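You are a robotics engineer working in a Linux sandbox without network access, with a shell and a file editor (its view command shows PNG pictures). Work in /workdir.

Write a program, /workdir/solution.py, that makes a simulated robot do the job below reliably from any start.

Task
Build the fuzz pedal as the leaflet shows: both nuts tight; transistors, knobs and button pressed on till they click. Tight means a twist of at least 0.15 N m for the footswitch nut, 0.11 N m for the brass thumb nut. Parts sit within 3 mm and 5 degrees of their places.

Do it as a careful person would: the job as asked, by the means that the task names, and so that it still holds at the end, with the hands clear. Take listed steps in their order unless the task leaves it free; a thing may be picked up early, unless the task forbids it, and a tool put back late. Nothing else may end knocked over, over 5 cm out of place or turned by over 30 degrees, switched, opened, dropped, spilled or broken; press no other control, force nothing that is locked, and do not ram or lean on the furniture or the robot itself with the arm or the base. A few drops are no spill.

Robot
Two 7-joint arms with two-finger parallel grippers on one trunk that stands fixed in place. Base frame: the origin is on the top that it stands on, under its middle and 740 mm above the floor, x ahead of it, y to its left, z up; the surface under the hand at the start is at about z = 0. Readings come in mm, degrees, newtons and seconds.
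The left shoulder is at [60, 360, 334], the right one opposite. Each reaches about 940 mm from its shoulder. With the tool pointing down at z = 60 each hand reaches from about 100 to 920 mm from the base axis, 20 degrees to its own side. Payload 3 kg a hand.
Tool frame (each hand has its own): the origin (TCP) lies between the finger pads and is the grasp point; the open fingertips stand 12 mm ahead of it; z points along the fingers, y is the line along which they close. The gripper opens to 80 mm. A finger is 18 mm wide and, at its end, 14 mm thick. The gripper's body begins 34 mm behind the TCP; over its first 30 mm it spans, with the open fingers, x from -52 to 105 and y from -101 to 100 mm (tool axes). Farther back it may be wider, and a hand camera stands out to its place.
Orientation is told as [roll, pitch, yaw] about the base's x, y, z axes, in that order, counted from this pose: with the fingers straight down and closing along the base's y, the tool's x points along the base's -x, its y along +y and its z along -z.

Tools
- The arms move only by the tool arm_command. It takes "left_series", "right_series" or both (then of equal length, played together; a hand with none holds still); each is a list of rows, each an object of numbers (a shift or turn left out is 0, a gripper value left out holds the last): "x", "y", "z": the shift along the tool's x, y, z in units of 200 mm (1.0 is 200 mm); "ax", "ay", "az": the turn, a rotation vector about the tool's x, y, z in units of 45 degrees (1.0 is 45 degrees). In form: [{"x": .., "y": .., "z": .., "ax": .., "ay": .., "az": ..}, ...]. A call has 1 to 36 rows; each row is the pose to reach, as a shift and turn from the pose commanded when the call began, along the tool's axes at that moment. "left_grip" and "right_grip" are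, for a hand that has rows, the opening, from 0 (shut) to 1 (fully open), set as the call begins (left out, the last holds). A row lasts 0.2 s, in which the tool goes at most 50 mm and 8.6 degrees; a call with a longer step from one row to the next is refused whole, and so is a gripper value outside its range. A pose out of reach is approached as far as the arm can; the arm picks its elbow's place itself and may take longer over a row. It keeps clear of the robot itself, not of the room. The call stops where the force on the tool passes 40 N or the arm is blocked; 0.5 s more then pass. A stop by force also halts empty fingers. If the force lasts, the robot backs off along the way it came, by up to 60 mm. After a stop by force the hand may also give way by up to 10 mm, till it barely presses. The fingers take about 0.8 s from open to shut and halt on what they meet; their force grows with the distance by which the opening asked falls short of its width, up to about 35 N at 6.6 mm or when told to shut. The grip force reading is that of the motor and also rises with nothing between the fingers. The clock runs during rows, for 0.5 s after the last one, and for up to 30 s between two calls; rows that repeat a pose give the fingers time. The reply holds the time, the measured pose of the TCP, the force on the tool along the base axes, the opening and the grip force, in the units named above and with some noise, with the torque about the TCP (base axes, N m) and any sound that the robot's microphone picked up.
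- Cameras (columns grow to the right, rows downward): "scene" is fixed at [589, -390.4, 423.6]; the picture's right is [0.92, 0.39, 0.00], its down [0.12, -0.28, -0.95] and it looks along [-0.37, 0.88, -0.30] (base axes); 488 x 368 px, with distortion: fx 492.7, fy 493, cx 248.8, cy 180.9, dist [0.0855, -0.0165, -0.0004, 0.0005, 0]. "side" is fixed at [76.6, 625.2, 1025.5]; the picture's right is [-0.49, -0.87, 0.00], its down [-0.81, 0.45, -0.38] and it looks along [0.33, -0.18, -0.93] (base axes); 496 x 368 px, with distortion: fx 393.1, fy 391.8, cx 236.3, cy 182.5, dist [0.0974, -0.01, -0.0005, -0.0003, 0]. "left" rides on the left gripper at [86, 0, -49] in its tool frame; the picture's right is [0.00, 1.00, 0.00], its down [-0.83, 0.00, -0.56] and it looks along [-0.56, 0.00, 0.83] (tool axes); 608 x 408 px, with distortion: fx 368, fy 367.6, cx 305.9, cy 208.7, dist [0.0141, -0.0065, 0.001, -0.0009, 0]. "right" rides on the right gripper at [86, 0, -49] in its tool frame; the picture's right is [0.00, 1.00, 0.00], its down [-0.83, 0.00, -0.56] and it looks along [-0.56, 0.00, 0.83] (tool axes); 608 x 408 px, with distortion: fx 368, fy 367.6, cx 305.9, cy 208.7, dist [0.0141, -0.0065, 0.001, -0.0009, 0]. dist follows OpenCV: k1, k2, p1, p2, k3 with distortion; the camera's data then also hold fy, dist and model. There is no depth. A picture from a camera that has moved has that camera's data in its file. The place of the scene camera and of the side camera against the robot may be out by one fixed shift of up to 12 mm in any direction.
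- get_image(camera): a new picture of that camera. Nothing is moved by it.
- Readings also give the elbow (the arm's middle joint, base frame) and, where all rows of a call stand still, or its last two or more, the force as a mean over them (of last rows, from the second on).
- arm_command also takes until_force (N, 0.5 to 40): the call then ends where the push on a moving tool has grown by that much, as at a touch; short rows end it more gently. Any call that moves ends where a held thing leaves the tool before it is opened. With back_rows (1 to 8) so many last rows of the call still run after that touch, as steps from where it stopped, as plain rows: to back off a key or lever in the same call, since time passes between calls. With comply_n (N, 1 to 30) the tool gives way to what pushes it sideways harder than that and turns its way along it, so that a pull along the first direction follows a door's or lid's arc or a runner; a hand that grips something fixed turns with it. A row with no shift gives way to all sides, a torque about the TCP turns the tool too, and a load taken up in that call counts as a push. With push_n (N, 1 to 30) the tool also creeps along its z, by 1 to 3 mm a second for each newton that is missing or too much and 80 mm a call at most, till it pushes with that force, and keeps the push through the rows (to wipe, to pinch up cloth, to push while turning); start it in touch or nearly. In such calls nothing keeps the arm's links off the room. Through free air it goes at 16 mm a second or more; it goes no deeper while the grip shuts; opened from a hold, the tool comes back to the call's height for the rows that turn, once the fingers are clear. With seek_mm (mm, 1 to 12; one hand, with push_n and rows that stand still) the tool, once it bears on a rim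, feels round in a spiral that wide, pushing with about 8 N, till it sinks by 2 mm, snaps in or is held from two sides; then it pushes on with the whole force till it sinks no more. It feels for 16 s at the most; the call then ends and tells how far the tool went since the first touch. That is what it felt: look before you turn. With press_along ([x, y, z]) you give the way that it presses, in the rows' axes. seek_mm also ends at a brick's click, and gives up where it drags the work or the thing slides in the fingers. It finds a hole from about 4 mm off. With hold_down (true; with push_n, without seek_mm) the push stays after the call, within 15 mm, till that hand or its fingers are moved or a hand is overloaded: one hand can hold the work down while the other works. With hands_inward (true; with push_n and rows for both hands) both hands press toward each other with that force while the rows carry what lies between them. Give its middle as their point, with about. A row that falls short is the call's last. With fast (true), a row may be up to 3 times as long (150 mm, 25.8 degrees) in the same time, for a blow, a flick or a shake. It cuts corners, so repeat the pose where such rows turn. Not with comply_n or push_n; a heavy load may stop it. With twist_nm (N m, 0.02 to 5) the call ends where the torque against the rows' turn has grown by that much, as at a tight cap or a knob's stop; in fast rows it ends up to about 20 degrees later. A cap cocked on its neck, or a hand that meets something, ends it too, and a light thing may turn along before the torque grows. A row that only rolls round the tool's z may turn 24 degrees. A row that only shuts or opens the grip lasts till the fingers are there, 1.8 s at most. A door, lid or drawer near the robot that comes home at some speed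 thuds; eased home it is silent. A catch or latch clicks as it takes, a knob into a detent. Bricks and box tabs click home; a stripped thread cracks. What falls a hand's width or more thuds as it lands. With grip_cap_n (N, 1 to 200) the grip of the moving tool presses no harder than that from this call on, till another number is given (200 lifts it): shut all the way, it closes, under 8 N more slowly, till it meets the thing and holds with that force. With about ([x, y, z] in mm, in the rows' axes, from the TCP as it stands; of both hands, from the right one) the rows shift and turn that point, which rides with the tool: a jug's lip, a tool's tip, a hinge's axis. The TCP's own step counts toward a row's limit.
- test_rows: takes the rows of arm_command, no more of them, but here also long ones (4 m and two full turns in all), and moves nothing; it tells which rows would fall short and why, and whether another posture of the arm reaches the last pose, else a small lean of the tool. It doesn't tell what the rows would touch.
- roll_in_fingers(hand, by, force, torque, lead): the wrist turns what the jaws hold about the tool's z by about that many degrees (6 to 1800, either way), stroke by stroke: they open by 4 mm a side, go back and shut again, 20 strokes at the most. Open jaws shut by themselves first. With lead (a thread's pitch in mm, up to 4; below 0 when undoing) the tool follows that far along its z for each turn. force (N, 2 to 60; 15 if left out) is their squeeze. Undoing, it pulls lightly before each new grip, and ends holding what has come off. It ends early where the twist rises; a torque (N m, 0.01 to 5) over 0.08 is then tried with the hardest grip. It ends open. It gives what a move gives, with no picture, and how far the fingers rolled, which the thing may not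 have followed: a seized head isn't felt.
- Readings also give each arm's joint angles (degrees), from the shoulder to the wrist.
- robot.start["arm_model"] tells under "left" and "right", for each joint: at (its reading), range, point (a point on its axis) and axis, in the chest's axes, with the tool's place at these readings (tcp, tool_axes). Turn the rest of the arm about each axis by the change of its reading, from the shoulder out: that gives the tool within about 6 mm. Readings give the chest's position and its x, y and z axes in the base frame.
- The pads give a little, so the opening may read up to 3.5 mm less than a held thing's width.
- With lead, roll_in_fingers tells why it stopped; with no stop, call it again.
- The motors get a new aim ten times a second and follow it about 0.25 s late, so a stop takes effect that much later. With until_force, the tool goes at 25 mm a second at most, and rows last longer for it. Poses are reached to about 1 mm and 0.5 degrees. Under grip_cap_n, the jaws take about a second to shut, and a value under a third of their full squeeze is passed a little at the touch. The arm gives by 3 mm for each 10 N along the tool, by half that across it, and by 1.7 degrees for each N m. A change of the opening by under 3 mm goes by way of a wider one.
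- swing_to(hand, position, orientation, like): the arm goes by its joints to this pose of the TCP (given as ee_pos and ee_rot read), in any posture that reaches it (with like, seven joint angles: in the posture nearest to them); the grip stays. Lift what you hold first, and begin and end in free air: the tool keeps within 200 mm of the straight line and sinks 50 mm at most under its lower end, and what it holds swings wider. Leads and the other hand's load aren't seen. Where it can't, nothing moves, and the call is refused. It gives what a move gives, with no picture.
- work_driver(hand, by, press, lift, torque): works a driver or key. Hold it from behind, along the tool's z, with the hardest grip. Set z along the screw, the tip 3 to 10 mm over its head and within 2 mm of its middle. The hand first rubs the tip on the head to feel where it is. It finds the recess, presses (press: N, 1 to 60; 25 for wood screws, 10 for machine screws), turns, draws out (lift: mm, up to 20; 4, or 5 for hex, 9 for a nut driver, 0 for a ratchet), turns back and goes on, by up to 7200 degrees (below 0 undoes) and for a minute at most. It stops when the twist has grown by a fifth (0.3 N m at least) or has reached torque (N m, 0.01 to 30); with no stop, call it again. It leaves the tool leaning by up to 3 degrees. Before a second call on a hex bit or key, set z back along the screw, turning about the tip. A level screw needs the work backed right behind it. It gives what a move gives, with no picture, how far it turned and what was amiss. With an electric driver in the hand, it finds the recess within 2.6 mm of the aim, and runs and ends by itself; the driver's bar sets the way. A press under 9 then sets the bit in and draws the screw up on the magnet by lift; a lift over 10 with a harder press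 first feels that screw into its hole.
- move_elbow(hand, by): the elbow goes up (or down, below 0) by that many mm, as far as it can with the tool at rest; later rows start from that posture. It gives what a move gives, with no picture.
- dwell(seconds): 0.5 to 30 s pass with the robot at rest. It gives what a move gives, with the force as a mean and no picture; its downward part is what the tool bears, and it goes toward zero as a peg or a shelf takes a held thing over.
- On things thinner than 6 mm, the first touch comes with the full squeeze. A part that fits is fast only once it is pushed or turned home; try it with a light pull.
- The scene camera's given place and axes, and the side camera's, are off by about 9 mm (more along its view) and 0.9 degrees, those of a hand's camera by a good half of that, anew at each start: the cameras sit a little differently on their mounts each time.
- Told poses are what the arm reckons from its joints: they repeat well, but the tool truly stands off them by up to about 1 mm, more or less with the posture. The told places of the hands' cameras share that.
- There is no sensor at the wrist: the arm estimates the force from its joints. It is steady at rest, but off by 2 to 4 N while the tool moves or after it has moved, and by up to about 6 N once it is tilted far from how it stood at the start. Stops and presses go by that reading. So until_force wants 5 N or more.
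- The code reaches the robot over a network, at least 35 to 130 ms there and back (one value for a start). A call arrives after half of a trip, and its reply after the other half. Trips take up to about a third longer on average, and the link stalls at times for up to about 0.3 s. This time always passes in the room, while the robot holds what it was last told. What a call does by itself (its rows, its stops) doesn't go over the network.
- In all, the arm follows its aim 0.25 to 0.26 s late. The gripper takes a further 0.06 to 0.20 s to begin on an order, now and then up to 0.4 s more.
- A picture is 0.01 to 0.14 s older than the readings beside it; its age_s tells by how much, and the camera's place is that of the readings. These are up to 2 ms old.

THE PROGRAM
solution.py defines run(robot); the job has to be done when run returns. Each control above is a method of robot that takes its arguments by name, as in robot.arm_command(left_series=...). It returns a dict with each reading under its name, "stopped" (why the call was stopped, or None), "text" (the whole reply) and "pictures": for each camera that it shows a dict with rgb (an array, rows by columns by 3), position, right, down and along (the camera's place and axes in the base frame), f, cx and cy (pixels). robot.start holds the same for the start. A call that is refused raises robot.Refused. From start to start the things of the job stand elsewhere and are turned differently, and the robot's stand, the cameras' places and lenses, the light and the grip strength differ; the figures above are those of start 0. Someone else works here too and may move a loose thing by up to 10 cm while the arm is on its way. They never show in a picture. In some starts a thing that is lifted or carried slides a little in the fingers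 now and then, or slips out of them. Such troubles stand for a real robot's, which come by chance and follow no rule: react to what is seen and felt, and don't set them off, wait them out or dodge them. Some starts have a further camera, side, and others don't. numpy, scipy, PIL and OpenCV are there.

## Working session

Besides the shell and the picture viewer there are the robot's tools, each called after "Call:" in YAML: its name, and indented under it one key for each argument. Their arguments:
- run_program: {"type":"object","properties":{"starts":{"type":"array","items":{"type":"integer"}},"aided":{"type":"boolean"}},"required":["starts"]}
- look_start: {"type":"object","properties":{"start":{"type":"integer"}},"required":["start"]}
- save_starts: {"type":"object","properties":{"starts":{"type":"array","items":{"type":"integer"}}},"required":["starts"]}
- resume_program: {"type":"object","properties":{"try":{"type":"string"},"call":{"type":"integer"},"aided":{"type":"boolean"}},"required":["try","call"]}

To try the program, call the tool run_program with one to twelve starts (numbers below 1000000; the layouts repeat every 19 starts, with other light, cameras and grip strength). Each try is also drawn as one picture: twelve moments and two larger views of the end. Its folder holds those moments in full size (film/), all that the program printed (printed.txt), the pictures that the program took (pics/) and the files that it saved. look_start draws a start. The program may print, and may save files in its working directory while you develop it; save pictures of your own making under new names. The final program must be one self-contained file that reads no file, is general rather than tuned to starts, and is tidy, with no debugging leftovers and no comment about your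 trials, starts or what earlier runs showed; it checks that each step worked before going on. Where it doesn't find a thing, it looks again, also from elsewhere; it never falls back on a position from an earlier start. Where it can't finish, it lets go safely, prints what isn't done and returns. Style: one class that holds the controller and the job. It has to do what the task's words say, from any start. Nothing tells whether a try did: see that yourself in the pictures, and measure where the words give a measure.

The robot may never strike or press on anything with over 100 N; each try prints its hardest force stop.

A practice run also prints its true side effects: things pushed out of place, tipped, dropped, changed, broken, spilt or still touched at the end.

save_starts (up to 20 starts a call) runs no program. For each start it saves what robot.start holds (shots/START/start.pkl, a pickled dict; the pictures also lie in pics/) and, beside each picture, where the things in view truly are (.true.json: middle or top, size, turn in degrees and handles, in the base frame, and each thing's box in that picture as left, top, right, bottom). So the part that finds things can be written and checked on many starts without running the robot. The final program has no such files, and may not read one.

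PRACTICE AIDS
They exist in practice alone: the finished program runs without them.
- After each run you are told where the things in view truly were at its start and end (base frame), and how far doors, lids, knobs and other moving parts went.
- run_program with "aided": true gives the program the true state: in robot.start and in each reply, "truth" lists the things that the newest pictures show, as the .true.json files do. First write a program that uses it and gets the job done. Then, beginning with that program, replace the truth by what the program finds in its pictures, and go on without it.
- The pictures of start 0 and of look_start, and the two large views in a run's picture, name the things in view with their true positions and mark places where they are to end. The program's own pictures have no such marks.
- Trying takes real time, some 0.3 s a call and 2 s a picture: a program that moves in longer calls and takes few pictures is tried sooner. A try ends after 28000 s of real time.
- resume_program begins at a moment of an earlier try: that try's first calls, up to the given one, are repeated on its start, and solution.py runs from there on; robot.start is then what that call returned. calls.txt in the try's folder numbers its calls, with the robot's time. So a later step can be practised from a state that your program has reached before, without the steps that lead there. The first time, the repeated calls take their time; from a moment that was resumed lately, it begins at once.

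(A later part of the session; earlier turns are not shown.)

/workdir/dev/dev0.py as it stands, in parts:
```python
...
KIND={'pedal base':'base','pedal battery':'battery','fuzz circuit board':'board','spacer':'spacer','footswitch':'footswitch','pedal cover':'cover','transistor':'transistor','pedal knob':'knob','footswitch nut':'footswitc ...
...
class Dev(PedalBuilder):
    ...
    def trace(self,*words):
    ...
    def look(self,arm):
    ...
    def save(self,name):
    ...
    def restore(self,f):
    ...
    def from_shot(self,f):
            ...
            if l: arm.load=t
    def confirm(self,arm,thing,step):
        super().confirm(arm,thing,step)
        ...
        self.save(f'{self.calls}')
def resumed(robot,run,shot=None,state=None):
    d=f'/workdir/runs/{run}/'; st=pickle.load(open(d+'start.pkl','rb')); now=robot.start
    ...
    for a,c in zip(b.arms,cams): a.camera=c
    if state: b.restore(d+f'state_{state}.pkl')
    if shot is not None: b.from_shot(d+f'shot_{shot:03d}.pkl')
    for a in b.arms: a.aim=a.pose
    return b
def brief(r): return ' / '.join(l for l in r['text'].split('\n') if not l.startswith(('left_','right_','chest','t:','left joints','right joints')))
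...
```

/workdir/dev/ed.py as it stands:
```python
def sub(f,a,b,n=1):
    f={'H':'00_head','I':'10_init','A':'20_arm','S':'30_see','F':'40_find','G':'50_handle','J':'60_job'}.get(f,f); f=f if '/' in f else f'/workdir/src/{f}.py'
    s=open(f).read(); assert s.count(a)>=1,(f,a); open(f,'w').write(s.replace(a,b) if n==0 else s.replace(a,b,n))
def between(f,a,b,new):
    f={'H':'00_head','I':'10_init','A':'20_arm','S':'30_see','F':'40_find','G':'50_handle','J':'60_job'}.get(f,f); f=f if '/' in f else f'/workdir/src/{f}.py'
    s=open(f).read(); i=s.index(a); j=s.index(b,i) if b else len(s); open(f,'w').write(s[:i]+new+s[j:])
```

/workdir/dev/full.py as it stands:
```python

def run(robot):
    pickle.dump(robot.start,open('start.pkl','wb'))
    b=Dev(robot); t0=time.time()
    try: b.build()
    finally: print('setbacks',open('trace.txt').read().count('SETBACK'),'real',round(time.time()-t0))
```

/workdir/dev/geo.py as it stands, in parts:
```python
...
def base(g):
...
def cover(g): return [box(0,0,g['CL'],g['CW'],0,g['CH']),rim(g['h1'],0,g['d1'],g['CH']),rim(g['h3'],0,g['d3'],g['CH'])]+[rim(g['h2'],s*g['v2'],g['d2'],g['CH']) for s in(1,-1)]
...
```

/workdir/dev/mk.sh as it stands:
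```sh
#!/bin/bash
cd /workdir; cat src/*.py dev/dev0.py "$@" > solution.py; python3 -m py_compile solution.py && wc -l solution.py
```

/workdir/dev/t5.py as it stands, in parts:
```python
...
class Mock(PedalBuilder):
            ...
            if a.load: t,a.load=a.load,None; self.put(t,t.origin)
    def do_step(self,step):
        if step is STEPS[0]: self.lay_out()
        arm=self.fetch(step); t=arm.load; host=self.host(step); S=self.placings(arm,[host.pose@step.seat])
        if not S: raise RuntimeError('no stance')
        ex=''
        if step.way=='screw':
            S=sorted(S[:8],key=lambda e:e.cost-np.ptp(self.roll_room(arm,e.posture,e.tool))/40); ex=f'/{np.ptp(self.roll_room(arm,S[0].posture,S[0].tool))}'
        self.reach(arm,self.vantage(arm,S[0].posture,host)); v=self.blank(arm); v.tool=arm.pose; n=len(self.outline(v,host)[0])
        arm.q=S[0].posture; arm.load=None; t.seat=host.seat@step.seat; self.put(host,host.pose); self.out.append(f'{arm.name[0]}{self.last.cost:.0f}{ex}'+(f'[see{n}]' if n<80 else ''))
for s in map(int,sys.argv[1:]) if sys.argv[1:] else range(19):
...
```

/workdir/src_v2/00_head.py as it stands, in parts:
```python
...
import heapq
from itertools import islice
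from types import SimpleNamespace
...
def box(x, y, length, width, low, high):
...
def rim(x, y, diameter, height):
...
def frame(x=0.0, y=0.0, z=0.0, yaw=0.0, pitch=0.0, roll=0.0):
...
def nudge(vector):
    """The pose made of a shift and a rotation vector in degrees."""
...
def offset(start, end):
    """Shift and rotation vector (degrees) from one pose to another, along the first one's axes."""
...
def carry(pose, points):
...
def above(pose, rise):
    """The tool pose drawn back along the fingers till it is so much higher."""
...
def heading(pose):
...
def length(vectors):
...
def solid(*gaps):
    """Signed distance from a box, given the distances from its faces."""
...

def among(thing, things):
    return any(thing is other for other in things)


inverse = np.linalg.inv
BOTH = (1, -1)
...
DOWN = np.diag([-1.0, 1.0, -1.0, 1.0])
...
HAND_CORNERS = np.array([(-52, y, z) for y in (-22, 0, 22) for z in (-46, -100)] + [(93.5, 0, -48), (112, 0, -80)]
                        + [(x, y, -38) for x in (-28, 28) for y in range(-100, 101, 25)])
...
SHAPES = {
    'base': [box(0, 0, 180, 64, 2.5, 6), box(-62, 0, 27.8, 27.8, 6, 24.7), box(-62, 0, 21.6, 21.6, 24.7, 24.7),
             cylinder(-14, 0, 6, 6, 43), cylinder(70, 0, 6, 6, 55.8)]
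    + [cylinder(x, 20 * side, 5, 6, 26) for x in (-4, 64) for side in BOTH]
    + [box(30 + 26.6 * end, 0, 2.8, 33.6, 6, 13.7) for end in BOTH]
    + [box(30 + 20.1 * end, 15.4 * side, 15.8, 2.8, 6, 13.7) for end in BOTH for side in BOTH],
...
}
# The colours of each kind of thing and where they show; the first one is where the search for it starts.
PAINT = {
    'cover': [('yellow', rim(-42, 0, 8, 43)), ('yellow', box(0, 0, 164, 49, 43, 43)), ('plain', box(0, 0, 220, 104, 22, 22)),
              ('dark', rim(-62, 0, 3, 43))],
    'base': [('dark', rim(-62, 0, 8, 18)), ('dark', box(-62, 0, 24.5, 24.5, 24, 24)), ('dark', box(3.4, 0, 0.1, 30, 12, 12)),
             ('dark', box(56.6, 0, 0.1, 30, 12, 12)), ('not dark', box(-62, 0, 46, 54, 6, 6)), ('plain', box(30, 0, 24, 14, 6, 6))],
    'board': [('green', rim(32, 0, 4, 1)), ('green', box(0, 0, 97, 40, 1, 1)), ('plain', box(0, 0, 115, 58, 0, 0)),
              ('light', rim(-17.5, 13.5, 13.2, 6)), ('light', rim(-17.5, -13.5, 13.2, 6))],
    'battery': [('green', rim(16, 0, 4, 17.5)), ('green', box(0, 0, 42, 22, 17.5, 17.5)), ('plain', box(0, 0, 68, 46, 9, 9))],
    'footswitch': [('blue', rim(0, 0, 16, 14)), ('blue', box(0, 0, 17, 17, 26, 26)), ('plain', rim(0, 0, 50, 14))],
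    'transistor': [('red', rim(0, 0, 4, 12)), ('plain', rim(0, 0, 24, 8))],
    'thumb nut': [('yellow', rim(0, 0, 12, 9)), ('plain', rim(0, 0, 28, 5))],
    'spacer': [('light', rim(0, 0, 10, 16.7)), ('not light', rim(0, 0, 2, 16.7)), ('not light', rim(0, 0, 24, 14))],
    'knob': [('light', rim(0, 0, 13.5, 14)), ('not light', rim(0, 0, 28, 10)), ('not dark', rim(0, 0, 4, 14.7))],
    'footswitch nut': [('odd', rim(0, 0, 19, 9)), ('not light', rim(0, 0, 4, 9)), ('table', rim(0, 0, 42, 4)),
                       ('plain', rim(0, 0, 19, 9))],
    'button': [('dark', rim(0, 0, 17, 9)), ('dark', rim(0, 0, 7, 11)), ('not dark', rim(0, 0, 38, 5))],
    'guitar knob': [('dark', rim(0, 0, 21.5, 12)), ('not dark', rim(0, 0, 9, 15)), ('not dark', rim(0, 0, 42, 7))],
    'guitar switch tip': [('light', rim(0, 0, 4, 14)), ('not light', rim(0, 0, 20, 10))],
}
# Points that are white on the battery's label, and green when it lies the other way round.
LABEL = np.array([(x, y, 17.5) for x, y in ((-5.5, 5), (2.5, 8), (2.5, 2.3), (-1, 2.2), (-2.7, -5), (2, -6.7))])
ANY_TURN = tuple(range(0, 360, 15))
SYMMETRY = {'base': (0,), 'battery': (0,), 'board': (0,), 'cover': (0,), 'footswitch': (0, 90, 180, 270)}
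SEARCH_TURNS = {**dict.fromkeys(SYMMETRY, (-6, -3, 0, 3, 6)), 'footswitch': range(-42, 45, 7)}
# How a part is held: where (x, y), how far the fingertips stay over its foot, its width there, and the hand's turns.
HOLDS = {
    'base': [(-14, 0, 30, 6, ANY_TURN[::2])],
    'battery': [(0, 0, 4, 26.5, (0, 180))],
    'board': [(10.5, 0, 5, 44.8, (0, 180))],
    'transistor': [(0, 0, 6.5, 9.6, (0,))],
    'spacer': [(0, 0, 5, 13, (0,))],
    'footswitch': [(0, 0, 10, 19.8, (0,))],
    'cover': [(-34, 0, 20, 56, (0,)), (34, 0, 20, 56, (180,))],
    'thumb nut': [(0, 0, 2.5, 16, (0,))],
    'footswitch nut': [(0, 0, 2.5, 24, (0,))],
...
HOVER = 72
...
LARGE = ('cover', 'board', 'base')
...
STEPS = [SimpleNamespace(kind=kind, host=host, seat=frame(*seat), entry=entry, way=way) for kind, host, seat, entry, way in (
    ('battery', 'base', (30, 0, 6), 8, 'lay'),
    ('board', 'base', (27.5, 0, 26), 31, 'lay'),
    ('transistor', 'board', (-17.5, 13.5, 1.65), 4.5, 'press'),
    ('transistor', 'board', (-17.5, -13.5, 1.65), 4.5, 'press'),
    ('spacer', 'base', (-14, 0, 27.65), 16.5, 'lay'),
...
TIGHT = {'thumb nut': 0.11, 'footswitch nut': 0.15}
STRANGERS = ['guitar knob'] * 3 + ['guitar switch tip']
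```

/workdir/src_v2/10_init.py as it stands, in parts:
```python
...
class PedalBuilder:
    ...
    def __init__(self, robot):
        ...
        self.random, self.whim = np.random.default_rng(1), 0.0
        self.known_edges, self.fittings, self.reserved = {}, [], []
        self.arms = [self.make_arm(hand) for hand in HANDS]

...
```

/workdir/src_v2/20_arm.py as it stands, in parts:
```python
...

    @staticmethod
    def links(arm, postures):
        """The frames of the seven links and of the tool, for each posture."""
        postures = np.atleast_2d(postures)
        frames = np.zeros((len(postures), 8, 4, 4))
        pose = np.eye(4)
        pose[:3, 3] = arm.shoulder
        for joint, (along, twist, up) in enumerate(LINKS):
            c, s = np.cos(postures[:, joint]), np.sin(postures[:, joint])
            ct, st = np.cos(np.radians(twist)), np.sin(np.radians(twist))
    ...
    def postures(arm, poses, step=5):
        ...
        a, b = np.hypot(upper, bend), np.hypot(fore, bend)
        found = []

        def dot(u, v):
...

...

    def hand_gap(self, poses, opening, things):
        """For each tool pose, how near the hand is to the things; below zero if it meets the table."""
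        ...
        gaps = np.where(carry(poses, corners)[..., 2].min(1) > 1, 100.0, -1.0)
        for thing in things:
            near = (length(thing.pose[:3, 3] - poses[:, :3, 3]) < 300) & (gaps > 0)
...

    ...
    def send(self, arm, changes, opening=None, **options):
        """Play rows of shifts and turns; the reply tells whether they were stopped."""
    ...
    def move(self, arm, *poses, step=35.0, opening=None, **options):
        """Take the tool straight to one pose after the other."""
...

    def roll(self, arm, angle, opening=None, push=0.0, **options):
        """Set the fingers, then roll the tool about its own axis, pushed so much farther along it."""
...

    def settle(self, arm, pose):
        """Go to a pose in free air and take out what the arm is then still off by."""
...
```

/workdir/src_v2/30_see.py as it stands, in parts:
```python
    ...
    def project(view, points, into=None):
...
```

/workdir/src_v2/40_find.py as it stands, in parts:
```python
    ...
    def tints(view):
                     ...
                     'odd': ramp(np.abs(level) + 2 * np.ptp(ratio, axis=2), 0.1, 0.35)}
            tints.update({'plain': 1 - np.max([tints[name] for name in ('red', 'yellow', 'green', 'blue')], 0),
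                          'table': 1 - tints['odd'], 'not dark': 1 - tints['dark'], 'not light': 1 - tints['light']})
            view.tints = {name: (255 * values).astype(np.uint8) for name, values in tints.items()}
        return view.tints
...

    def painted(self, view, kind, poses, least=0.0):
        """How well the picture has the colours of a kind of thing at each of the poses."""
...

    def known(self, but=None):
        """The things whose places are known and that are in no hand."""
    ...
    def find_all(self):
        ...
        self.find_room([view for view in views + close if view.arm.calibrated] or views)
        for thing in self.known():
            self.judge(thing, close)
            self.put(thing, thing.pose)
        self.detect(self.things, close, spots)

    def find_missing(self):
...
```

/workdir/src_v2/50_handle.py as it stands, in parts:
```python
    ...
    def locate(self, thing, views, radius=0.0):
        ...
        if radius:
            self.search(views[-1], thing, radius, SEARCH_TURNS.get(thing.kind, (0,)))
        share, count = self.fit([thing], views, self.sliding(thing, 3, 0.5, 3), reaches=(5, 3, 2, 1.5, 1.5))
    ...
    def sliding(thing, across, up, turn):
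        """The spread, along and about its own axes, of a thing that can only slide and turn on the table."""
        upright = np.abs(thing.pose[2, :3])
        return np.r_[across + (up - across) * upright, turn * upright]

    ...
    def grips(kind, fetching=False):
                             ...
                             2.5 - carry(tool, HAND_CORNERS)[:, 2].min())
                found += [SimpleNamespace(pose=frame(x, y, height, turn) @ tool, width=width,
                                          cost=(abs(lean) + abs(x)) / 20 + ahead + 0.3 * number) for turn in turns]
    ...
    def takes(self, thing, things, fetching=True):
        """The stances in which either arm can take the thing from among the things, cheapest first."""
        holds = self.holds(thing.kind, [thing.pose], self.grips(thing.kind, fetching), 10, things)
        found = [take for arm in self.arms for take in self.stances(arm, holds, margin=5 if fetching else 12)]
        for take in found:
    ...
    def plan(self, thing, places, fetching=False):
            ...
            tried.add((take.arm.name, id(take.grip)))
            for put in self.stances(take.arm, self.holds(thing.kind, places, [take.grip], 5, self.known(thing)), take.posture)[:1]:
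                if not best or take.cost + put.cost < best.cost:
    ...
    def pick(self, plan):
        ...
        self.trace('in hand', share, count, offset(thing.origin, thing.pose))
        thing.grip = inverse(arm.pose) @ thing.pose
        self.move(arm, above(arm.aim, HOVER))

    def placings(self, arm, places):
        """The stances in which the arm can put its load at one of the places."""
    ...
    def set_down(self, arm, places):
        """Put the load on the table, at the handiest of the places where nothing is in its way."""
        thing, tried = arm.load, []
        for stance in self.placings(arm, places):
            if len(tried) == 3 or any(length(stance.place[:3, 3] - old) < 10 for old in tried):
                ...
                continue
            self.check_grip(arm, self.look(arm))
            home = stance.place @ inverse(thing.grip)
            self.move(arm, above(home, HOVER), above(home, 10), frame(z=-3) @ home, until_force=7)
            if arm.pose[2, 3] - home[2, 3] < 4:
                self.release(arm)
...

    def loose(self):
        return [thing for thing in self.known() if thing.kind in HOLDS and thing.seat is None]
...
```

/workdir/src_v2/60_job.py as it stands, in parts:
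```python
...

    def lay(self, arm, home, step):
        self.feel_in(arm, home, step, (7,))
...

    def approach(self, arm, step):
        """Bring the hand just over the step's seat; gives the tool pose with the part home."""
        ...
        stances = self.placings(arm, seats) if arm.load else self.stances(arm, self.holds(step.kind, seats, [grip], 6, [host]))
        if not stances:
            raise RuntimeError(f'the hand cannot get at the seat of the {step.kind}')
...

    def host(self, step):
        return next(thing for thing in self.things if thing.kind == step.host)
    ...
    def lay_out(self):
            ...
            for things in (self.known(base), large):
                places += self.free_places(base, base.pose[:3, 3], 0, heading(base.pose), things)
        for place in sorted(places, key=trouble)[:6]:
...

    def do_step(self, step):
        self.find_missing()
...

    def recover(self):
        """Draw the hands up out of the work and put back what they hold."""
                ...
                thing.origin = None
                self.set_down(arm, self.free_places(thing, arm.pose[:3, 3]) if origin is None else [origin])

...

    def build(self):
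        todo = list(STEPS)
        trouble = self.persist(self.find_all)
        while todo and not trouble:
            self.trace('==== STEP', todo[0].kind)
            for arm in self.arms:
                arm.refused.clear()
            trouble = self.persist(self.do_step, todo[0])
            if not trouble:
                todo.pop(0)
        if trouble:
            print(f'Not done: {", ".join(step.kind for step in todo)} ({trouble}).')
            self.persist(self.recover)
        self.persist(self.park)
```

View /workdir/pics/s.png

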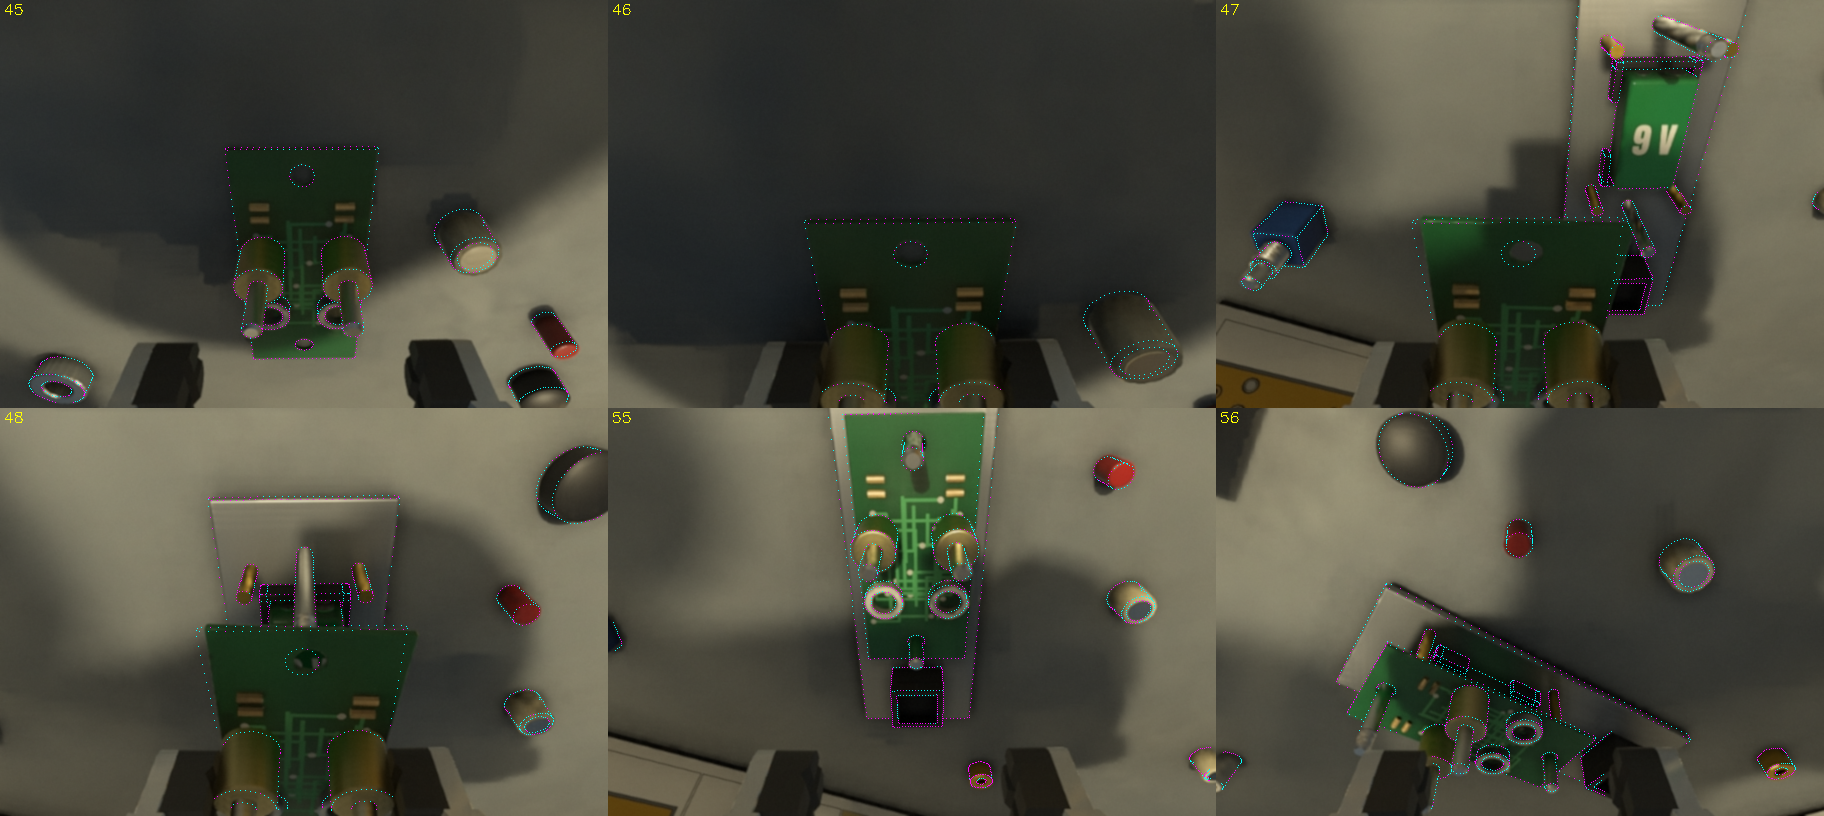

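```bash
cd /workdir && cat > /tmp/e1.py <<'E'
exec(open('/workdir/dev/ed.py').read())
# ---- head
between('H',"# The colours of each kind","# Points that are white",'''# The colours of each kind of thing and where they show; the first one is where the search for it starts.
PAINT = {
    'cover': [('yellow', rim(-42, 0, 8, 43)), ('yellow', box(0, 0, 164, 49, 43, 43)), ('plain', box(0, 0, 220, 104, 22, 22))],
    'base': [('dark', rim(-62, 0, 8, 18)), ('dark', box(-62, 0, 24.5, 24.5, 24, 24)), ('dark', box(3.4, 0, 0.1, 30, 12, 12)),
             ('dark', box(56.6, 0, 0.1, 30, 12, 12)), ('not dark', box(-62, 0, 46, 54, 6, 6))],
    'board': [('green', rim(32, 0, 4, 1)), ('green', box(0, 0, 97, 40, 1, 1)), ('plain', box(0, 0, 115, 58, 0, 0)),
              ('light', rim(-17.5, 13.5, 13.2, 6)), ('light', rim(-17.5, -13.5, 13.2, 6))],
    'battery': [('green', rim(16, 0, 4, 17.5)), ('green', box(0, 0, 42, 22, 17.5, 17.5))],
    'footswitch': [('blue', rim(0, 0, 16, 14)), ('blue', box(0, 0, 17, 17, 26, 26))],
    'transistor': [('red', rim(0, 0, 4, 12))],
    'thumb nut': [('yellow', rim(0, 0, 12, 9))],
    'spacer': [('light', rim(0, 0, 10, 16.7))],
    'knob': [('light', rim(0, 0, 13.5, 14))],
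    'footswitch nut': [('odd', rim(0, 0, 19, 9)), ('plain', rim(0, 0, 19, 9))],
    'button': [('dark', rim(0, 0, 17, 9)), ('dark', rim(0, 0, 7, 11))],
    'guitar knob': [('dark', rim(0, 0, 21.5, 12))],
    'guitar switch tip': [('light', rim(0, 0, 4, 14))],
}
# Further colours that show when a thing stands alone on the table.
PAINT_ALONE = {
    'cover': [('dark', rim(-62, 0, 3, 43))],
    'base': [('plain', box(30, 0, 24, 14, 6, 6))],
    'board': [],
    'battery': [('plain', box(0, 0, 68, 46, 9, 9))],
    'footswitch': [('plain', rim(0, 0, 50, 14))],
    'transistor': [('plain', rim(0, 0, 24, 8))],
    'thumb nut': [('plain', rim(0, 0, 28, 5))],
    'spacer': [('not light', rim(0, 0, 2, 16.7)), ('not light', rim(0, 0, 24, 14))],
    'knob': [('not light', rim(0, 0, 28, 10)), ('not dark', rim(0, 0, 4, 14.7))],
    'footswitch nut': [('not light', rim(0, 0, 4, 9)), ('not odd', rim(0, 0, 42, 4))],
    'button': [('not dark', rim(0, 0, 38, 5))],
    'guitar knob': [('not dark', rim(0, 0, 9, 15)), ('not dark', rim(0, 0, 42, 7))],
    'guitar switch tip': [('not light', rim(0, 0, 20, 10))],
}
''')
sub('H','''def among(thing''','''def on_side(kind):
    """The pose of a part that lies on its side, from the point under its middle, with x towards its top."""
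    _, _, _, radius, top_radius, _, height = SHAPES[kind][0]
    return frame(-height / 2, 0, (radius + top_radius) / 2, pitch=90)


def upright(pose):
    return pose[2, 2] > 0.5


def among(thing''')
sub('H',"PECKS =","# Leans of the hand for taking a part that lies on its side and for standing it up; it rights itself by the rest.\nTUMBLES = [(-34, 45), (45, -34)]\nPECKS =")
sub('H',"STRANGERS =","THREAD_PITCH = 1.0\nTHREAD_LENGTH = 6.0\nTWIST_ERROR = 0.25\nSTRANGERS =")
sub('H',"from itertools import islice","from itertools import islice")
# ---- arm
between('A',"    def roll(self","    def settle",'''    def roll(self, arm, angle, opening=None, push=0.0, step=23.0, **options):
        """Set the fingers, then roll the tool about its own axis, pushed so much farther along it."""
        angles = np.linspace(0, angle, int(abs(angle) / step) + 2)
        rows = [(0, 0, push * (turned != 0) * (1 + abs(turned) / 600), 0, 0, turned) for turned in angles]
        return self.send(arm, rows, opening, **options)

''')
between('A',"    def hand_gap(self","        for thing in things:",'''    @staticmethod
    def hand_corners(opening):
        return np.vstack([HAND_CORNERS] + [(x, side * (opening / 2 + 14), 12) for x in (-9, 9) for side in BOTH])

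    def hand_gap(self, poses, opening, things):
        """For each tool pose, how near the hand is to the things; below zero if it meets the table."""
        poses, half = np.asarray(poses), opening / 2
        gaps = np.where(carry(poses, self.hand_corners(opening))[..., 2].min(1) > 0.8, 100.0, -1.0)
''')
# ---- find
sub('F','''            tints.update({'plain': 1 - np.max([tints[name] for name in ('red', 'yellow', 'green', 'blue')], 0),
                          'table': 1 - tints['odd'], 'not dark': 1 - tints['dark'], 'not light': 1 - tints['light']})
''','''            tints.update({'not ' + name: 1 - values for name, values in tints.items()})
            tints['plain'] = 1 - np.max([tints[name] for name in ('red', 'yellow', 'green', 'blue')], 0)
''')
between('F',"    def painted(self","    def known(self",'''    def painted(self, view, way, poses, least=0.0):
        """How well the picture has the colours of a thing that rests in some way at each of the poses."""
        scores, grounds = np.ones(len(poses)), poses @ inverse(way.rest)
        for colour, patch in way.paint:
            points, live = self.edges([patch], max(patch[3] / 4, 4))[:, :3], scores > least
            scores[live] *= 0.1 + 0.9 * self.tinted(view, colour, carry(grounds[live], points)).mean(-1)
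        return scores

    def ways_to_rest(self, thing, spots):
        """How a thing may rest near the spots: on which points, in which attitude, and what colours it then shows."""
        kind, level = thing.kind, np.eye(4)
        table, paint = spots * (1, 1, 0), PAINT[kind]
        if thing.seat is not None and any(other.seat is not None for other in self.things[1:]):
            ways = [(table + (0, 0, thing.seat[2, 3]), level, paint)]
        else:
            ways = [(table, level, paint + PAINT_ALONE[kind])]
        if thing.near is not None and kind not in LARGE:
            tops = [carry(other.pose, np.array([(x, y, top) for x in np.arange(12 - a, a, 20) for y in np.arange(12 - b, b, 20)]))
                    for other in self.known() if other.kind in LARGE and length(other.pose[:3, 3] - spots).min() < 60
                    for _, _, _, a, b, _, top in SHAPES[other.kind][:1]]
            ways += [(points, level, paint) for points in tops]
            if kind != 'battery':
                rest, colour = on_side(kind), paint[0][0]
                long, wide, middle = -2 * rest[0, 3], 2 * rest[2, 3], rest[2, 3]
                paint = [(colour, rim(0, 0, 3, middle)), (colour, box(0, 0, long - 4, wide - 5, middle, middle))]
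                ways += [(table, rest, paint + [('not ' + colour, box(0, 0, long + 14, wide + 14, middle, middle))])]
                ways += [(points, rest, paint) for points in tops]
        return [SimpleNamespace(kind=kind, points=points, rest=rest, paint=paint) for points, rest, paint in ways]

    def proposals(self, view, way):
        """The poses at which the picture looks most like a thing that rests in some way, with their scores."""
        colour, (_, x, y, radius, _, z, _) = way.paint[0]
        turns = range(0, 360 // len(SYMMETRY[way.kind]), 6) if way.kind in SYMMETRY else (0,)
        turns = turns if upright(way.rest) else range(0, 180, 15)
        steps = np.arange(-12, 12.1, 4 if way.kind in SYMMETRY else 2)
        spots = way.points + (0, 0, 8)
        shown = self.in_sight(view, spots) & self.open_to((view.tool @ view.arm.camera)[:3, 3], spots)
        points = (way.points[shown, None] + [(u, v, 0) for u in steps for v in steps]).reshape(-1, 3)
        for u, v in ((radius, 0), (0, radius)):
            points = points[self.tinted(view, colour, points[:, None] + [(u, v, z), (-u, -v, z)]).max(1, initial=0) > 0.55]
        points = points[::len(points) * len(turns) // 30000 + 1]
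        poses = np.tile([frame(yaw=turn) @ frame(-x, -y) @ way.rest for turn in turns], (len(points), 1, 1))
        poses[:, :3, 3] += np.repeat(points, len(turns), 0)
        scores, found = self.painted(view, way, poses, 0.2), []
        while len(found) < (3 if way.kind in SYMMETRY else 6) and scores.max(initial=0) > 0.2:
            found.append((scores.max(), poses[scores.argmax()]))
            scores[length(poses[:, :3, 3] - found[-1][1][:3, 3]) < 16] = 0
        return found

    @staticmethod
    def search_turns(thing):
        return SEARCH_TURNS.get(thing.kind, (0,)) if upright(thing.pose) else range(-15, 16, 5)

    def judge(self, way, pose, views):
        """Fit a thing near the pose in each view that shows it; gives it with a score, from 0 to 1, for its likeness."""
        thing, results, label = SimpleNamespace(kind=way.kind, pose=pose, score=0.0), [], 0.0
        middle = carry(pose, np.array([[0, 0, 8.0]]))
        for view in views:
            eye = (view.tool @ view.arm.camera)[:3, 3]
            if not (self.framed(view, self.project(view, middle), 14)[0] and self.in_sight(view, middle + (0, 0, 4))[0]
                    and self.open_to(eye, middle)[0]):
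                continue
            thing.pose = pose
            self.search(view, thing, 6 if view.arm.calibrated else 14, self.search_turns(thing))
            share, count = self.fit([thing], [view], self.sliding(thing, 3, 0 if view.arm.calibrated else 8, 3), reaches=(3, 1.5, 1.5))
            paint = self.painted(view, way, thing.pose[None])[0]
            results.append((share * np.sqrt(paint), (count + 1) / length(eye - middle[0]) ** 2, thing.pose))
            if thing.kind == 'battery':
                reds = self.colours(view, carry(thing.pose, np.array([LABEL, LABEL * (-1, -1, 1)])))[0][..., 0].sum(1)
                label += share * (reds[0] - reds[1]) / (reds.sum() + 1)
        if results:
            scores, weights, poses = map(np.array, zip(*results))
            best = poses[np.argmax(scores ** 3 * weights)]
            thing.pose = frame(z=pose[2, 3] - best[2, 3]) @ best @ frame(yaw=180 * (label < 0))
            thing.score = np.average(scores, weights=weights * scores + 1e-12) * len(scores) / (len(scores) + 0.3)
            if view.arm.calibrated:
                thing.score /= 1 + (np.average(length(poses[:, :2, 3] - best[:2, 3]), weights=weights * scores + 1e-12) / 7) ** 2
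        return thing

    def overlaps(self, thing):
        """Whether a known thing at the same level takes up the place of this one."""
        def ground(one):
            return one.pose if upright(one.pose) else one.pose @ inverse(on_side(one.kind))

        for other in self.known(thing):
            for one, two in ((thing, other), (other, thing)):
                form, _, _, a, b, _, _ = SHAPES[one.kind][0]
                x, y, z = np.abs((inverse(ground(one)) @ ground(two))[:3, 3])
                if z < 1 + 4 * (one.kind not in LARGE and two.kind not in LARGE) and (
                        solid(x - a, y - b) < 4 if form == 'box' else np.hypot(x, y) < a + 4):
                    return True
        return False

    def sightings(self, thing, views, spots):
        """The things like this one that the views may show near the spots or, if it was lost, in a seat."""
        found = []
        for way in self.ways_to_rest(thing, spots):
            tried = []
            for _, pose in sorted((each for view in views for each in self.proposals(view, way)), key=lambda each: -each[0]):
                if len(tried) < (10 if len(way.points) > 30 else 4) and not self.overlaps(SimpleNamespace(kind=way.kind, pose=pose)) and all(
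                        length(offset(pose, old) * (1, 1, 1, 0.3, 0.3, 0.5)) > 9 for old in tried):
                    tried.append(pose)
            if not upright(way.rest):
                tried += [pose @ inverse(way.rest) @ frame(yaw=180) @ way.rest for pose in tried]
            found += [self.judge(way, pose, views) for pose in tried]
        step = self.todo[0]
        if thing.near is not None and thing.kind == step.kind and self.host(step).pose is not None:
            way = SimpleNamespace(kind=thing.kind, rest=np.eye(4), paint=PAINT[thing.kind])
            found += [self.judge(way, self.host(step).pose @ step.seat @ frame(z=z), views)
                      for z in {'lay': (0,), 'press': (1, 4), 'screw': (1, 4, 7)}[step.way]]
        return found

    def agreement(self, thing, pose, views):
        """How well the edges of all that is built together with a thing fit the views, with the thing at the pose."""
        self.put(thing, pose)
        return sum(self.match(view, part, part.pose, np.zeros((1, 3)), 0)[0]
                   for view in views for part in self.known() if part.seat is not None)

    def detect(self, things, views, spots):
        """Give a pose to those of the things that the views show near the spots."""
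        for kinds in (LARGE, ('battery', 'footswitch'), PAINT.keys() - SYMMETRY.keys()):
            wanted = {thing.kind: thing for thing in things if thing.kind in kinds and thing.pose is None}
            candidates = [each for thing in wanted.values() for each in self.sightings(thing, views, spots)]
            for candidate in sorted(candidates, key=lambda candidate: -candidate.score):
                thing = next((thing for thing in things if thing.kind == candidate.kind and thing.pose is None), None)
                if thing and candidate.score > 0.4 and not self.overlaps(candidate):
                    poses = [candidate.pose @ frame(yaw=turn) for turn in (0, 180)[:1 + (thing.kind == 'cover' and thing.seat is not None)]]
                    self.put(thing, max(poses, key=lambda pose: self.agreement(thing, pose, views)) if poses[1:] else poses[0])
                    self.trace('found', candidate.kind, candidate.score, thing.pose[:3, 3], heading(thing.pose), upright(thing.pose))
            self.candidates = getattr(self, 'candidates', []) + candidates

''')
sub('F','''        for thing in self.known():
            self.judge(thing, close)
            self.put(thing, thing.pose)
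''','''        for thing in self.things:
            thing.pose = None
''')
sub('I',"self.known_edges, self.fittings, self.reserved = {}, [], []","self.known_edges, self.fittings, self.reserved = {}, [], []\n        self.todo = list(STEPS)")
# ---- handle
sub('G',"self.search(views[-1], thing, radius, SEARCH_TURNS.get(thing.kind, (0,)))","self.search(views[-1], thing, radius, self.search_turns(thing))")
sub('G','''        upright = np.abs(thing.pose[2, :3])
        return np.r_[across + (up - across) * upright, turn * upright]''','''        vertical = np.abs(thing.pose[2, :3])
        return np.r_[across + (up - across) * vertical, turn * vertical]''')
between('G',"                found += [SimpleNamespace(pose=frame(x, y, height, turn)","        found = []\n        for grip in grips",'''                found += [SimpleNamespace(pose=frame(x, y, height, turn) @ tool, width=width, righted=None,
                                          cost=(abs(lean) + abs(x)) / 20 + ahead + 0.3 * number) for turn in turns]
        return found

    def tumbling_grips(self, kind):
        """The ways to hold a part that lies on its side, each with the grip that it counts as when it is stood up."""
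        rest, width, found = on_side(kind), HOLDS[kind][0][3], []
        for leans in TUMBLES:
            tools = np.array([DOWN @ frame(pitch=lean) for lean in leans])
            heights = np.maximum(1.2 - carry(tools, self.hand_corners(0))[..., 2].min(1), (rest[2, 3], 2 - rest[0, 3]))
            ahead, along = np.linalg.solve(tools[:, 2, [0, 2]], heights - (rest[2, 3], 3 - rest[0, 3]))
            take, put = tools @ frame(ahead, 0, along)
            righted = SimpleNamespace(pose=frame(z=3 - rest[0, 3]) @ put, width=width, cost=0)
            found.append(SimpleNamespace(pose=inverse(rest) @ frame(z=rest[2, 3], yaw=180 * (leans[0] < 0)) @ take,
                                         width=width, righted=righted, cost=0))
        return found

    def holds(self, kind, places, grips, play, things):
        """The ways, clear of the things, to hold a part at one of the places with one of the grips."""
        places = np.array([place @ frame(yaw=turn) for place in places
                           for turn in (SYMMETRY.get(kind, ANY_TURN) if upright(place) else (0,))])
''')
sub('G',"        holds = self.holds(thing.kind, [thing.pose], self.grips(thing.kind, fetching), 10, things)\n","        grips = self.grips(thing.kind, fetching) if upright(thing.pose) else self.tumbling_grips(thing.kind) * fetching\n        holds = self.holds(thing.kind, [thing.pose], grips, 10, things)\n")
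sub('G',"            for put in self.stances(take.arm, self.holds(thing.kind, places, [take.grip], 5, self.known(thing)), take.posture)[:1]:","            holds = self.holds(thing.kind, places, [take.grip.righted or take.grip], 5, self.known(thing))\n            for put in self.stances(take.arm, holds, take.posture)[:1]:")
sub('G','''        thing.grip = inverse(arm.pose) @ thing.pose
        self.move(arm, above(arm.aim, HOVER))''','''        thing.grip = inverse(arm.pose) @ thing.pose
        if plan.take.grip.righted:
            thing.grip, thing.origin = inverse(plan.take.grip.righted.pose), plan.put.place
        self.move(arm, above(arm.aim, HOVER))''')
sub('G','''            self.check_grip(arm, self.look(arm))
            home = stance.place @ inverse(thing.grip)
            self.move(arm, above(home, HOVER), above(home, 10), frame(z=-3) @ home, until_force=7)
            if arm.pose[2, 3] - home[2, 3] < 4:''','''            home = stance.tool
            self.move(arm, above(home, HOVER), above(home, 14))
            self.move(arm, frame(z=4) @ home, frame(z=-5) @ home, until_force=7)
            if arm.pose[2, 3] - home[2, 3] < 7:''')
between('G',"        found = []\n        while len(found) < 10 and np.isfinite","    def loose(self)",'''        ends = carry(places, np.array([(a, 0, 0)]))[:, 0]
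        while np.isfinite(merit.max()):
            yield places[merit.argmax()]
            merit[length(ends - ends[merit.argmax()]) < 50] = -np.inf

''')
sub('G',"        thing, tried = arm.load, []\n        for stance in self.placings(arm, places):","        thing, tried = arm.load, []\n        for stance in self.placings(arm, list(places)):")
# ---- job
between('J',"    def lay(self","    def approach(self",'''    def lay(self, arm, thing, home, step):
        """Lower the part into its seat, let go, and see that it sits there."""
        if arm.load:
            self.feel_in(arm, home, step, (7,))
            self.release(arm)
        else:
            self.move(arm, frame(z=HOVER) @ home)
        host, known = self.host(step), thing.pose
        seat = min((step.seat @ frame(yaw=turn) for turn in SYMMETRY.get(thing.kind, ANY_TURN)),
                   key=lambda pose: abs(offset(host.pose @ pose, known)[5]))
        thing.pose = host.pose @ seat
        share, count = self.fit([thing], [self.look_at(arm, thing)], (1.5, 1.5, 1, 0, 0, 2), reaches=(6, 4, 2.5, 1.5))
        error = offset(host.pose @ seat, thing.pose)
        self.trace('confirm', thing.kind, share, count, error)
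        if share < 0.3 or length(error[:3]) > 3:
            self.lose(thing)
            raise RuntimeError(f'the {step.kind} is not in its seat')
        return seat @ nudge(error * (1, 1, 0, 0, 0, 1) * (thing.kind in LARGE))

    def press(self, arm, thing, home, step):
        """Push the part on till it clicks: in the fingers or, if it stands on its seat, with their tips."""
        if arm.load:
            _, clicked = self.feel_in(arm, home, step, (7, 13))
        else:
            home, clicked = frame(z=SHAPES[step.kind][0][6] - HOLDS[step.kind][0][2]) @ home, False
            self.move(arm, frame(z=16) @ home)
            self.move(arm, opening=0)
        for force in (13, 19, 26):
            clicked = clicked or self.lower(arm, home, force)[1]
        if not clicked:
            raise RuntimeError(f'the {step.kind} did not click')
        if arm.load:
            self.release(arm)
        else:
            self.move(arm, frame(z=HOVER) @ home)
        return step.seat

    def wind(self, arm, start, nut, angle, twist, step=23.0):
        """Grip the nut, turn it while pressing down a little and let go; gives the angle, and whether the twist ended it."""
        width, first = HOLDS[nut.kind][0][3], arm.aim
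        reply = self.roll(arm, angle, 0, 1.5, step, twist_nm=twist)
        done, held = (offset(first, arm.pose)[5] + 40) % 360 - 40, abs(arm.gap - width + 1) < 2.5
        self.trace('stroke', round(angle), done, bool(reply['stopped']), arm.pose[2, 3] - start[2, 3], arm.gap)
        self.roll(arm, -done, width + 6)
        self.move(arm, start)
        if not held:
            self.lose(nut)
            raise RuntimeError(f'the fingers did not close on the {nut.kind}')
        return done, bool(reply['stopped'])

    def play_under(self, arm, start, nut):
        """Feel for the top of the nut and of the cover beside it; gives how far the nut still stands over the cover."""
        (_, _, _, _, _, _, height), (_, _, _, bore, _, _, _) = SHAPES[nut.kind]
        levels, over = [], frame(z=height + 7) @ start
        for opening in (2 * bore + 2, HOLDS[nut.kind][0][3] + 6):
            self.move(arm, over)
            self.move(arm, opening=opening)
            self.move(arm, frame(z=-9) @ start, step=3, until_force=8)
            levels.append(arm.pose[2, 3])
        self.move(arm, start)
        self.trace('play', levels[0] - levels[1] - height, np.array(levels) - start[2, 3])
        if levels[0] - levels[1] < height - 3:
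            self.lose(nut)
            raise RuntimeError(f'the {nut.kind} is not on its thread')
        return levels[0] - levels[1] - height

    def turned_along(self, arm, host, axis):
        """Measure the host again, which may have turned about an upright axis; gives by how much."""
        view, known = self.look(arm), host.pose
        poses = [frame(*axis, turn) @ frame(*-axis) @ known for turn in np.arange(0, -45, -1.5)]
        scores = [self.match(view, host, pose, np.zeros((1, 3)), 1)[0] - 0.003 * number for number, pose in enumerate(poses)]
        host.pose = poses[np.argmax(scores)]
        self.locate(host, [view])
        return -offset(known, host.pose)[5]

    def screw(self, arm, nut, home, step):
        """Run the nut down in long strokes, then tighten it in short, slow ones with the whole strength of the grip.

        The twist is read too roughly to go by alone. So the short strokes go on well past the seat, unless the
        twist rises far over that of a tight nut or the pedal, which is pressed on the table, turns along.
        """
        host, tight, fresh = self.host(step), TIGHT[step.kind], bool(arm.load)
        if fresh:
            self.move(arm, frame(z=home[2, 3] - arm.pose[2, 3] + 4) @ arm.aim, step=5, until_force=20)
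            self.trace('on thread', offset(home, arm.pose), arm.force)
            if arm.pose[2, 3] - home[2, 3] > THREAD_LENGTH + 2:
                raise RuntimeError(f'the {step.kind} did not meet its thread')
        back, forth = self.roll_room(arm, arm.q, home)
        self.roll(arm, back)
        nut.pose, arm.load = host.pose @ step.seat, None
        start = frame(z=home[2, 3] - arm.aim[2, 3] + 1.3) @ arm.aim
        play = THREAD_LENGTH if fresh else self.play_under(arm, start, nut)
        for _ in range(3):
            if play > 1.1:
                angle = 360 * (play - 0.7) / THREAD_PITCH
                while angle > 20:
                    angle -= max(self.wind(arm, start, nut, min(angle, forth - back), tight + 0.1)[0], 30)
                play = self.play_under(arm, start, nut)
        if play > 1.1:
            raise RuntimeError(f'the {step.kind} does not run down its thread')
        along, stops = self.turned_along(arm, host, start[:3, 3]) * 0, 0
        for number in range(int(18 * (max(play, 0) / THREAD_PITCH + 0.9))):
            stops += self.wind(arm, start @ frame(yaw=number % 3 * 10), nut, 20, tight + TWIST_ERROR, 2.5)[1]
            along += self.turned_along(arm, host, start[:3, 3])
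            if along > 5 or stops > 1:
                break
        self.trace('tightened', number, along, stops)
        if self.play_under(arm, start, nut) > 0.6:
            raise RuntimeError(f'the {step.kind} is not all the way down')
        self.move(arm, above(arm.aim, HOVER))
        return step.seat

''')
between('J',"    def confirm(self","    def host(self","")
sub('J',"places += self.free_places(base, base.pose[:3, 3], 0, heading(base.pose), things)","places += islice(self.free_places(base, base.pose[:3, 3], 0, heading(base.pose), things), 10)")
between('J',"    def do_step(self","    def recover",'''    def waiting(self, step):
        """A loose part that already stands on the step's seat, if there is one."""
        for thing in self.loose():
            errors = np.abs([offset(self.host(step).pose @ step.seat @ frame(yaw=turn), thing.pose)
                             for turn in SYMMETRY.get(step.kind, ANY_TURN)])
            if thing.kind == step.kind and (errors < (3.5, 3.5, 9, 8, 8, 8)).all(1).any():
                return thing
        return None

    def do_step(self, step):
        """Fit the step's part; one that was dropped on its seat is left there at the first go, and a nut always."""
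        self.find_missing()
        thing = self.waiting(step)
        if thing and (step.way == 'screw' or step is not self.resumed):
            self.resumed = step
            arm = min(self.arms, key=lambda arm: min([99] + [stance.cost for stance in self.seat_stances(arm, step)]) + 9 * (not arm.calibrated))
        else:
            if step is STEPS[0]:
                self.lay_out()
            arm = self.fetch(step)
            thing = arm.load
        host = self.host(step)
        thing.seat = host.seat @ getattr(self, step.way)(arm, thing, self.approach(arm, step), step)
        self.put(host, host.pose)

''')
between('J',"    def approach(self","        if not stances:",'''    def seat_stances(self, arm, step):
        """The stances in which the arm can bring its load, or else its open fingers, to the step's seat."""
        seats = [self.host(step).pose @ step.seat]
        if arm.load:
            return self.placings(arm, seats)
        others = [thing for thing in self.known() if thing.kind != step.kind or thing.seat is not None]
        return self.stances(arm, self.holds(step.kind, seats, self.grips(step.kind)[:1], 6, others))

    def approach(self, arm, step):
        """Bring the hand just over the step's seat; gives the tool pose with the part home."""
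        host, grip, stances = self.host(step), self.grips(step.kind)[0], self.seat_stances(arm, step)
''')
sub('I',"self.todo = list(STEPS)","self.todo, self.resumed = list(STEPS), None")
between('J',"    def build(self",None,'''    def build(self):
        trouble = self.persist(self.find_all)
        while self.todo and not trouble:
            self.trace('==== STEP', self.todo[0].kind)
            for arm in self.arms:
                arm.refused.clear()
            trouble = self.persist(self.do_step, self.todo[0])
            if not trouble:
                self.todo.pop(0)
        if trouble:
            print(f'Not done: {", ".join(step.kind for step in self.todo)} ({trouble}).')
            self.persist(self.recover)
        self.persist(self.park)


''')
sub('J',"self.set_down(arm, self.free_places(thing, arm.pose[:3, 3]) if origin is None else [origin])","self.set_down(arm, islice(self.free_places(thing, arm.pose[:3, 3]), 12) if origin is None else [origin])")
between('/workdir/dev/dev0.py',"    def confirm(self","def resumed",'''    def do_step(self,step):
        super().do_step(step); thing=[t for t in self.things if t.kind==step.kind and t.seat is not None and length((self.host(step).pose@step.seat-t.pose)[:3,3])<5][0]
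        for t in self.truth or []:
            if step.way=='lay' and KIND.get(t['name'])==thing.kind and length(t['centre'][:2]-thing.pose[:2,3])<12: self.trace('    true seat',thing.kind,(t['centre'][:2]-thing.pose[:2,3]).round(1),'foot',t['foot_top_z'][0],'want',thing.pose[2,3],'tilt',t['tilt'])
        self.save(f'{self.calls}')
    def turned_along(self,*a):
        r=super().turned_along(*a); T={t['name']:t['yaw'] for t in self.truth or []}
        self.trace('    along',r,'true',T.get('pedal cover'),T.get('brass thumb nut' if self.todo[0].kind=='thumb nut' else 'footswitch nut')); return r
''')
sub('/workdir/dev/dev0.py',"    if state: b.restore(d+f'state_{state}.pkl')\n    if shot is not None: b.from_shot(d+f'shot_{shot:03d}.pkl')\n","    if state: b.restore(d+f'state_{state}.pkl')\n    if shot is not None: b.from_shot(d+f'shot_{shot:03d}.pkl')\n    b.todo=STEPS[sum(t.seat is not None for t in b.things)-1:]\n")
E
python3 /tmp/e1.py && bash dev/mk.sh dev/full.py && cat dev/t14.py && ls runs/040_start102/state* runs/040_start98/state* runs/040_start100/state* | tr '\n' ' ' | sed 's/runs.040_//g'
```

```text
1876 solution.py
exec(open('/workdir/dev/off.py').read())
ALL=[k for k,*_ in SEATS]+['base']+['guitar knob']*3+['guitar switch tip']
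for s in map(int,sys.argv[1:]):
    b,views=survey_data(s); views=views[2:]; spots=b.table_spots(); t0=time.time()
    b.things=[SimpleNamespace(kind=k,pose=None) for k in ALL]
    b.detect(b.things,views,spots); out=[]; 
    for t in b.true:
        near=[k for k in b.things if k.pose is not None and length(k.pose[:2,3]-t.pose[:2,3])<10]
        riv=max([(k.score,k.kind) for k in b.candidates if k.kind!=t.kind and length(k.pose[:2,3]-t.pose[:2,3])<10],default=(0,''))
        if not near or near[0].kind!=t.kind: out.append(f'!!MISS {t.kind} {t.pose[:2,3]} {[(k.kind,k.score) for k in near]}'); continue
        k=near[0]; o=offset(t.pose,k.pose); m=360/len(SYMMETRY.get(k.kind,[0]*9999)); a=(o[5]+m/2)%m-m/2
        out.append(f"{t.kind[:2]+t.kind[-1]} {k.score*100:.0f}"+(f'!({riv[1]} {riv[0]*100:.0f})' if riv[0]>k.score-.15 else '')+(f'!{o[:2]} {a:.0f}' if length(o[:2])>3 or abs(a)>4 else ''))
    F=sorted([k for k in b.candidates if all(length(k.pose[:2,3]-t.pose[:2,3])>=10 for t in b.true) and not b.overlaps(k)],key=lambda k:-k.score)
    print('start',s,f'{time.time()-t0:.0f}s',*out,'\n    false',[(k.kind,k.pose[:2,3].round().tolist(),round(float(k.score),2)) for k in F[:2]],flush=True)
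start100/state_118.pkl start100/state_192.pkl start100/state_210.pkl start100/state_232.pkl start100/state_251.pkl start100/state_272.pkl start102/state_125.pkl start102/state_143.pkl start102/state_161.pkl start102/state_179.pkl start102/state_197.pkl start102/state_216.pkl start102/state_234.pkl start102/state_253.pkl start98/state_117.pkl start98/state_137.pkl start98/state_155.pkl start98/state_173.pkl start98/state_209.pkl start98/state_227.pkl start98/state_246.pkl start98/state_279.pkl start98/state_338.pkl start98/state_445.pkl start98/state_478.pkl start98/state_513.pkl start98/state_547.pkl 
```

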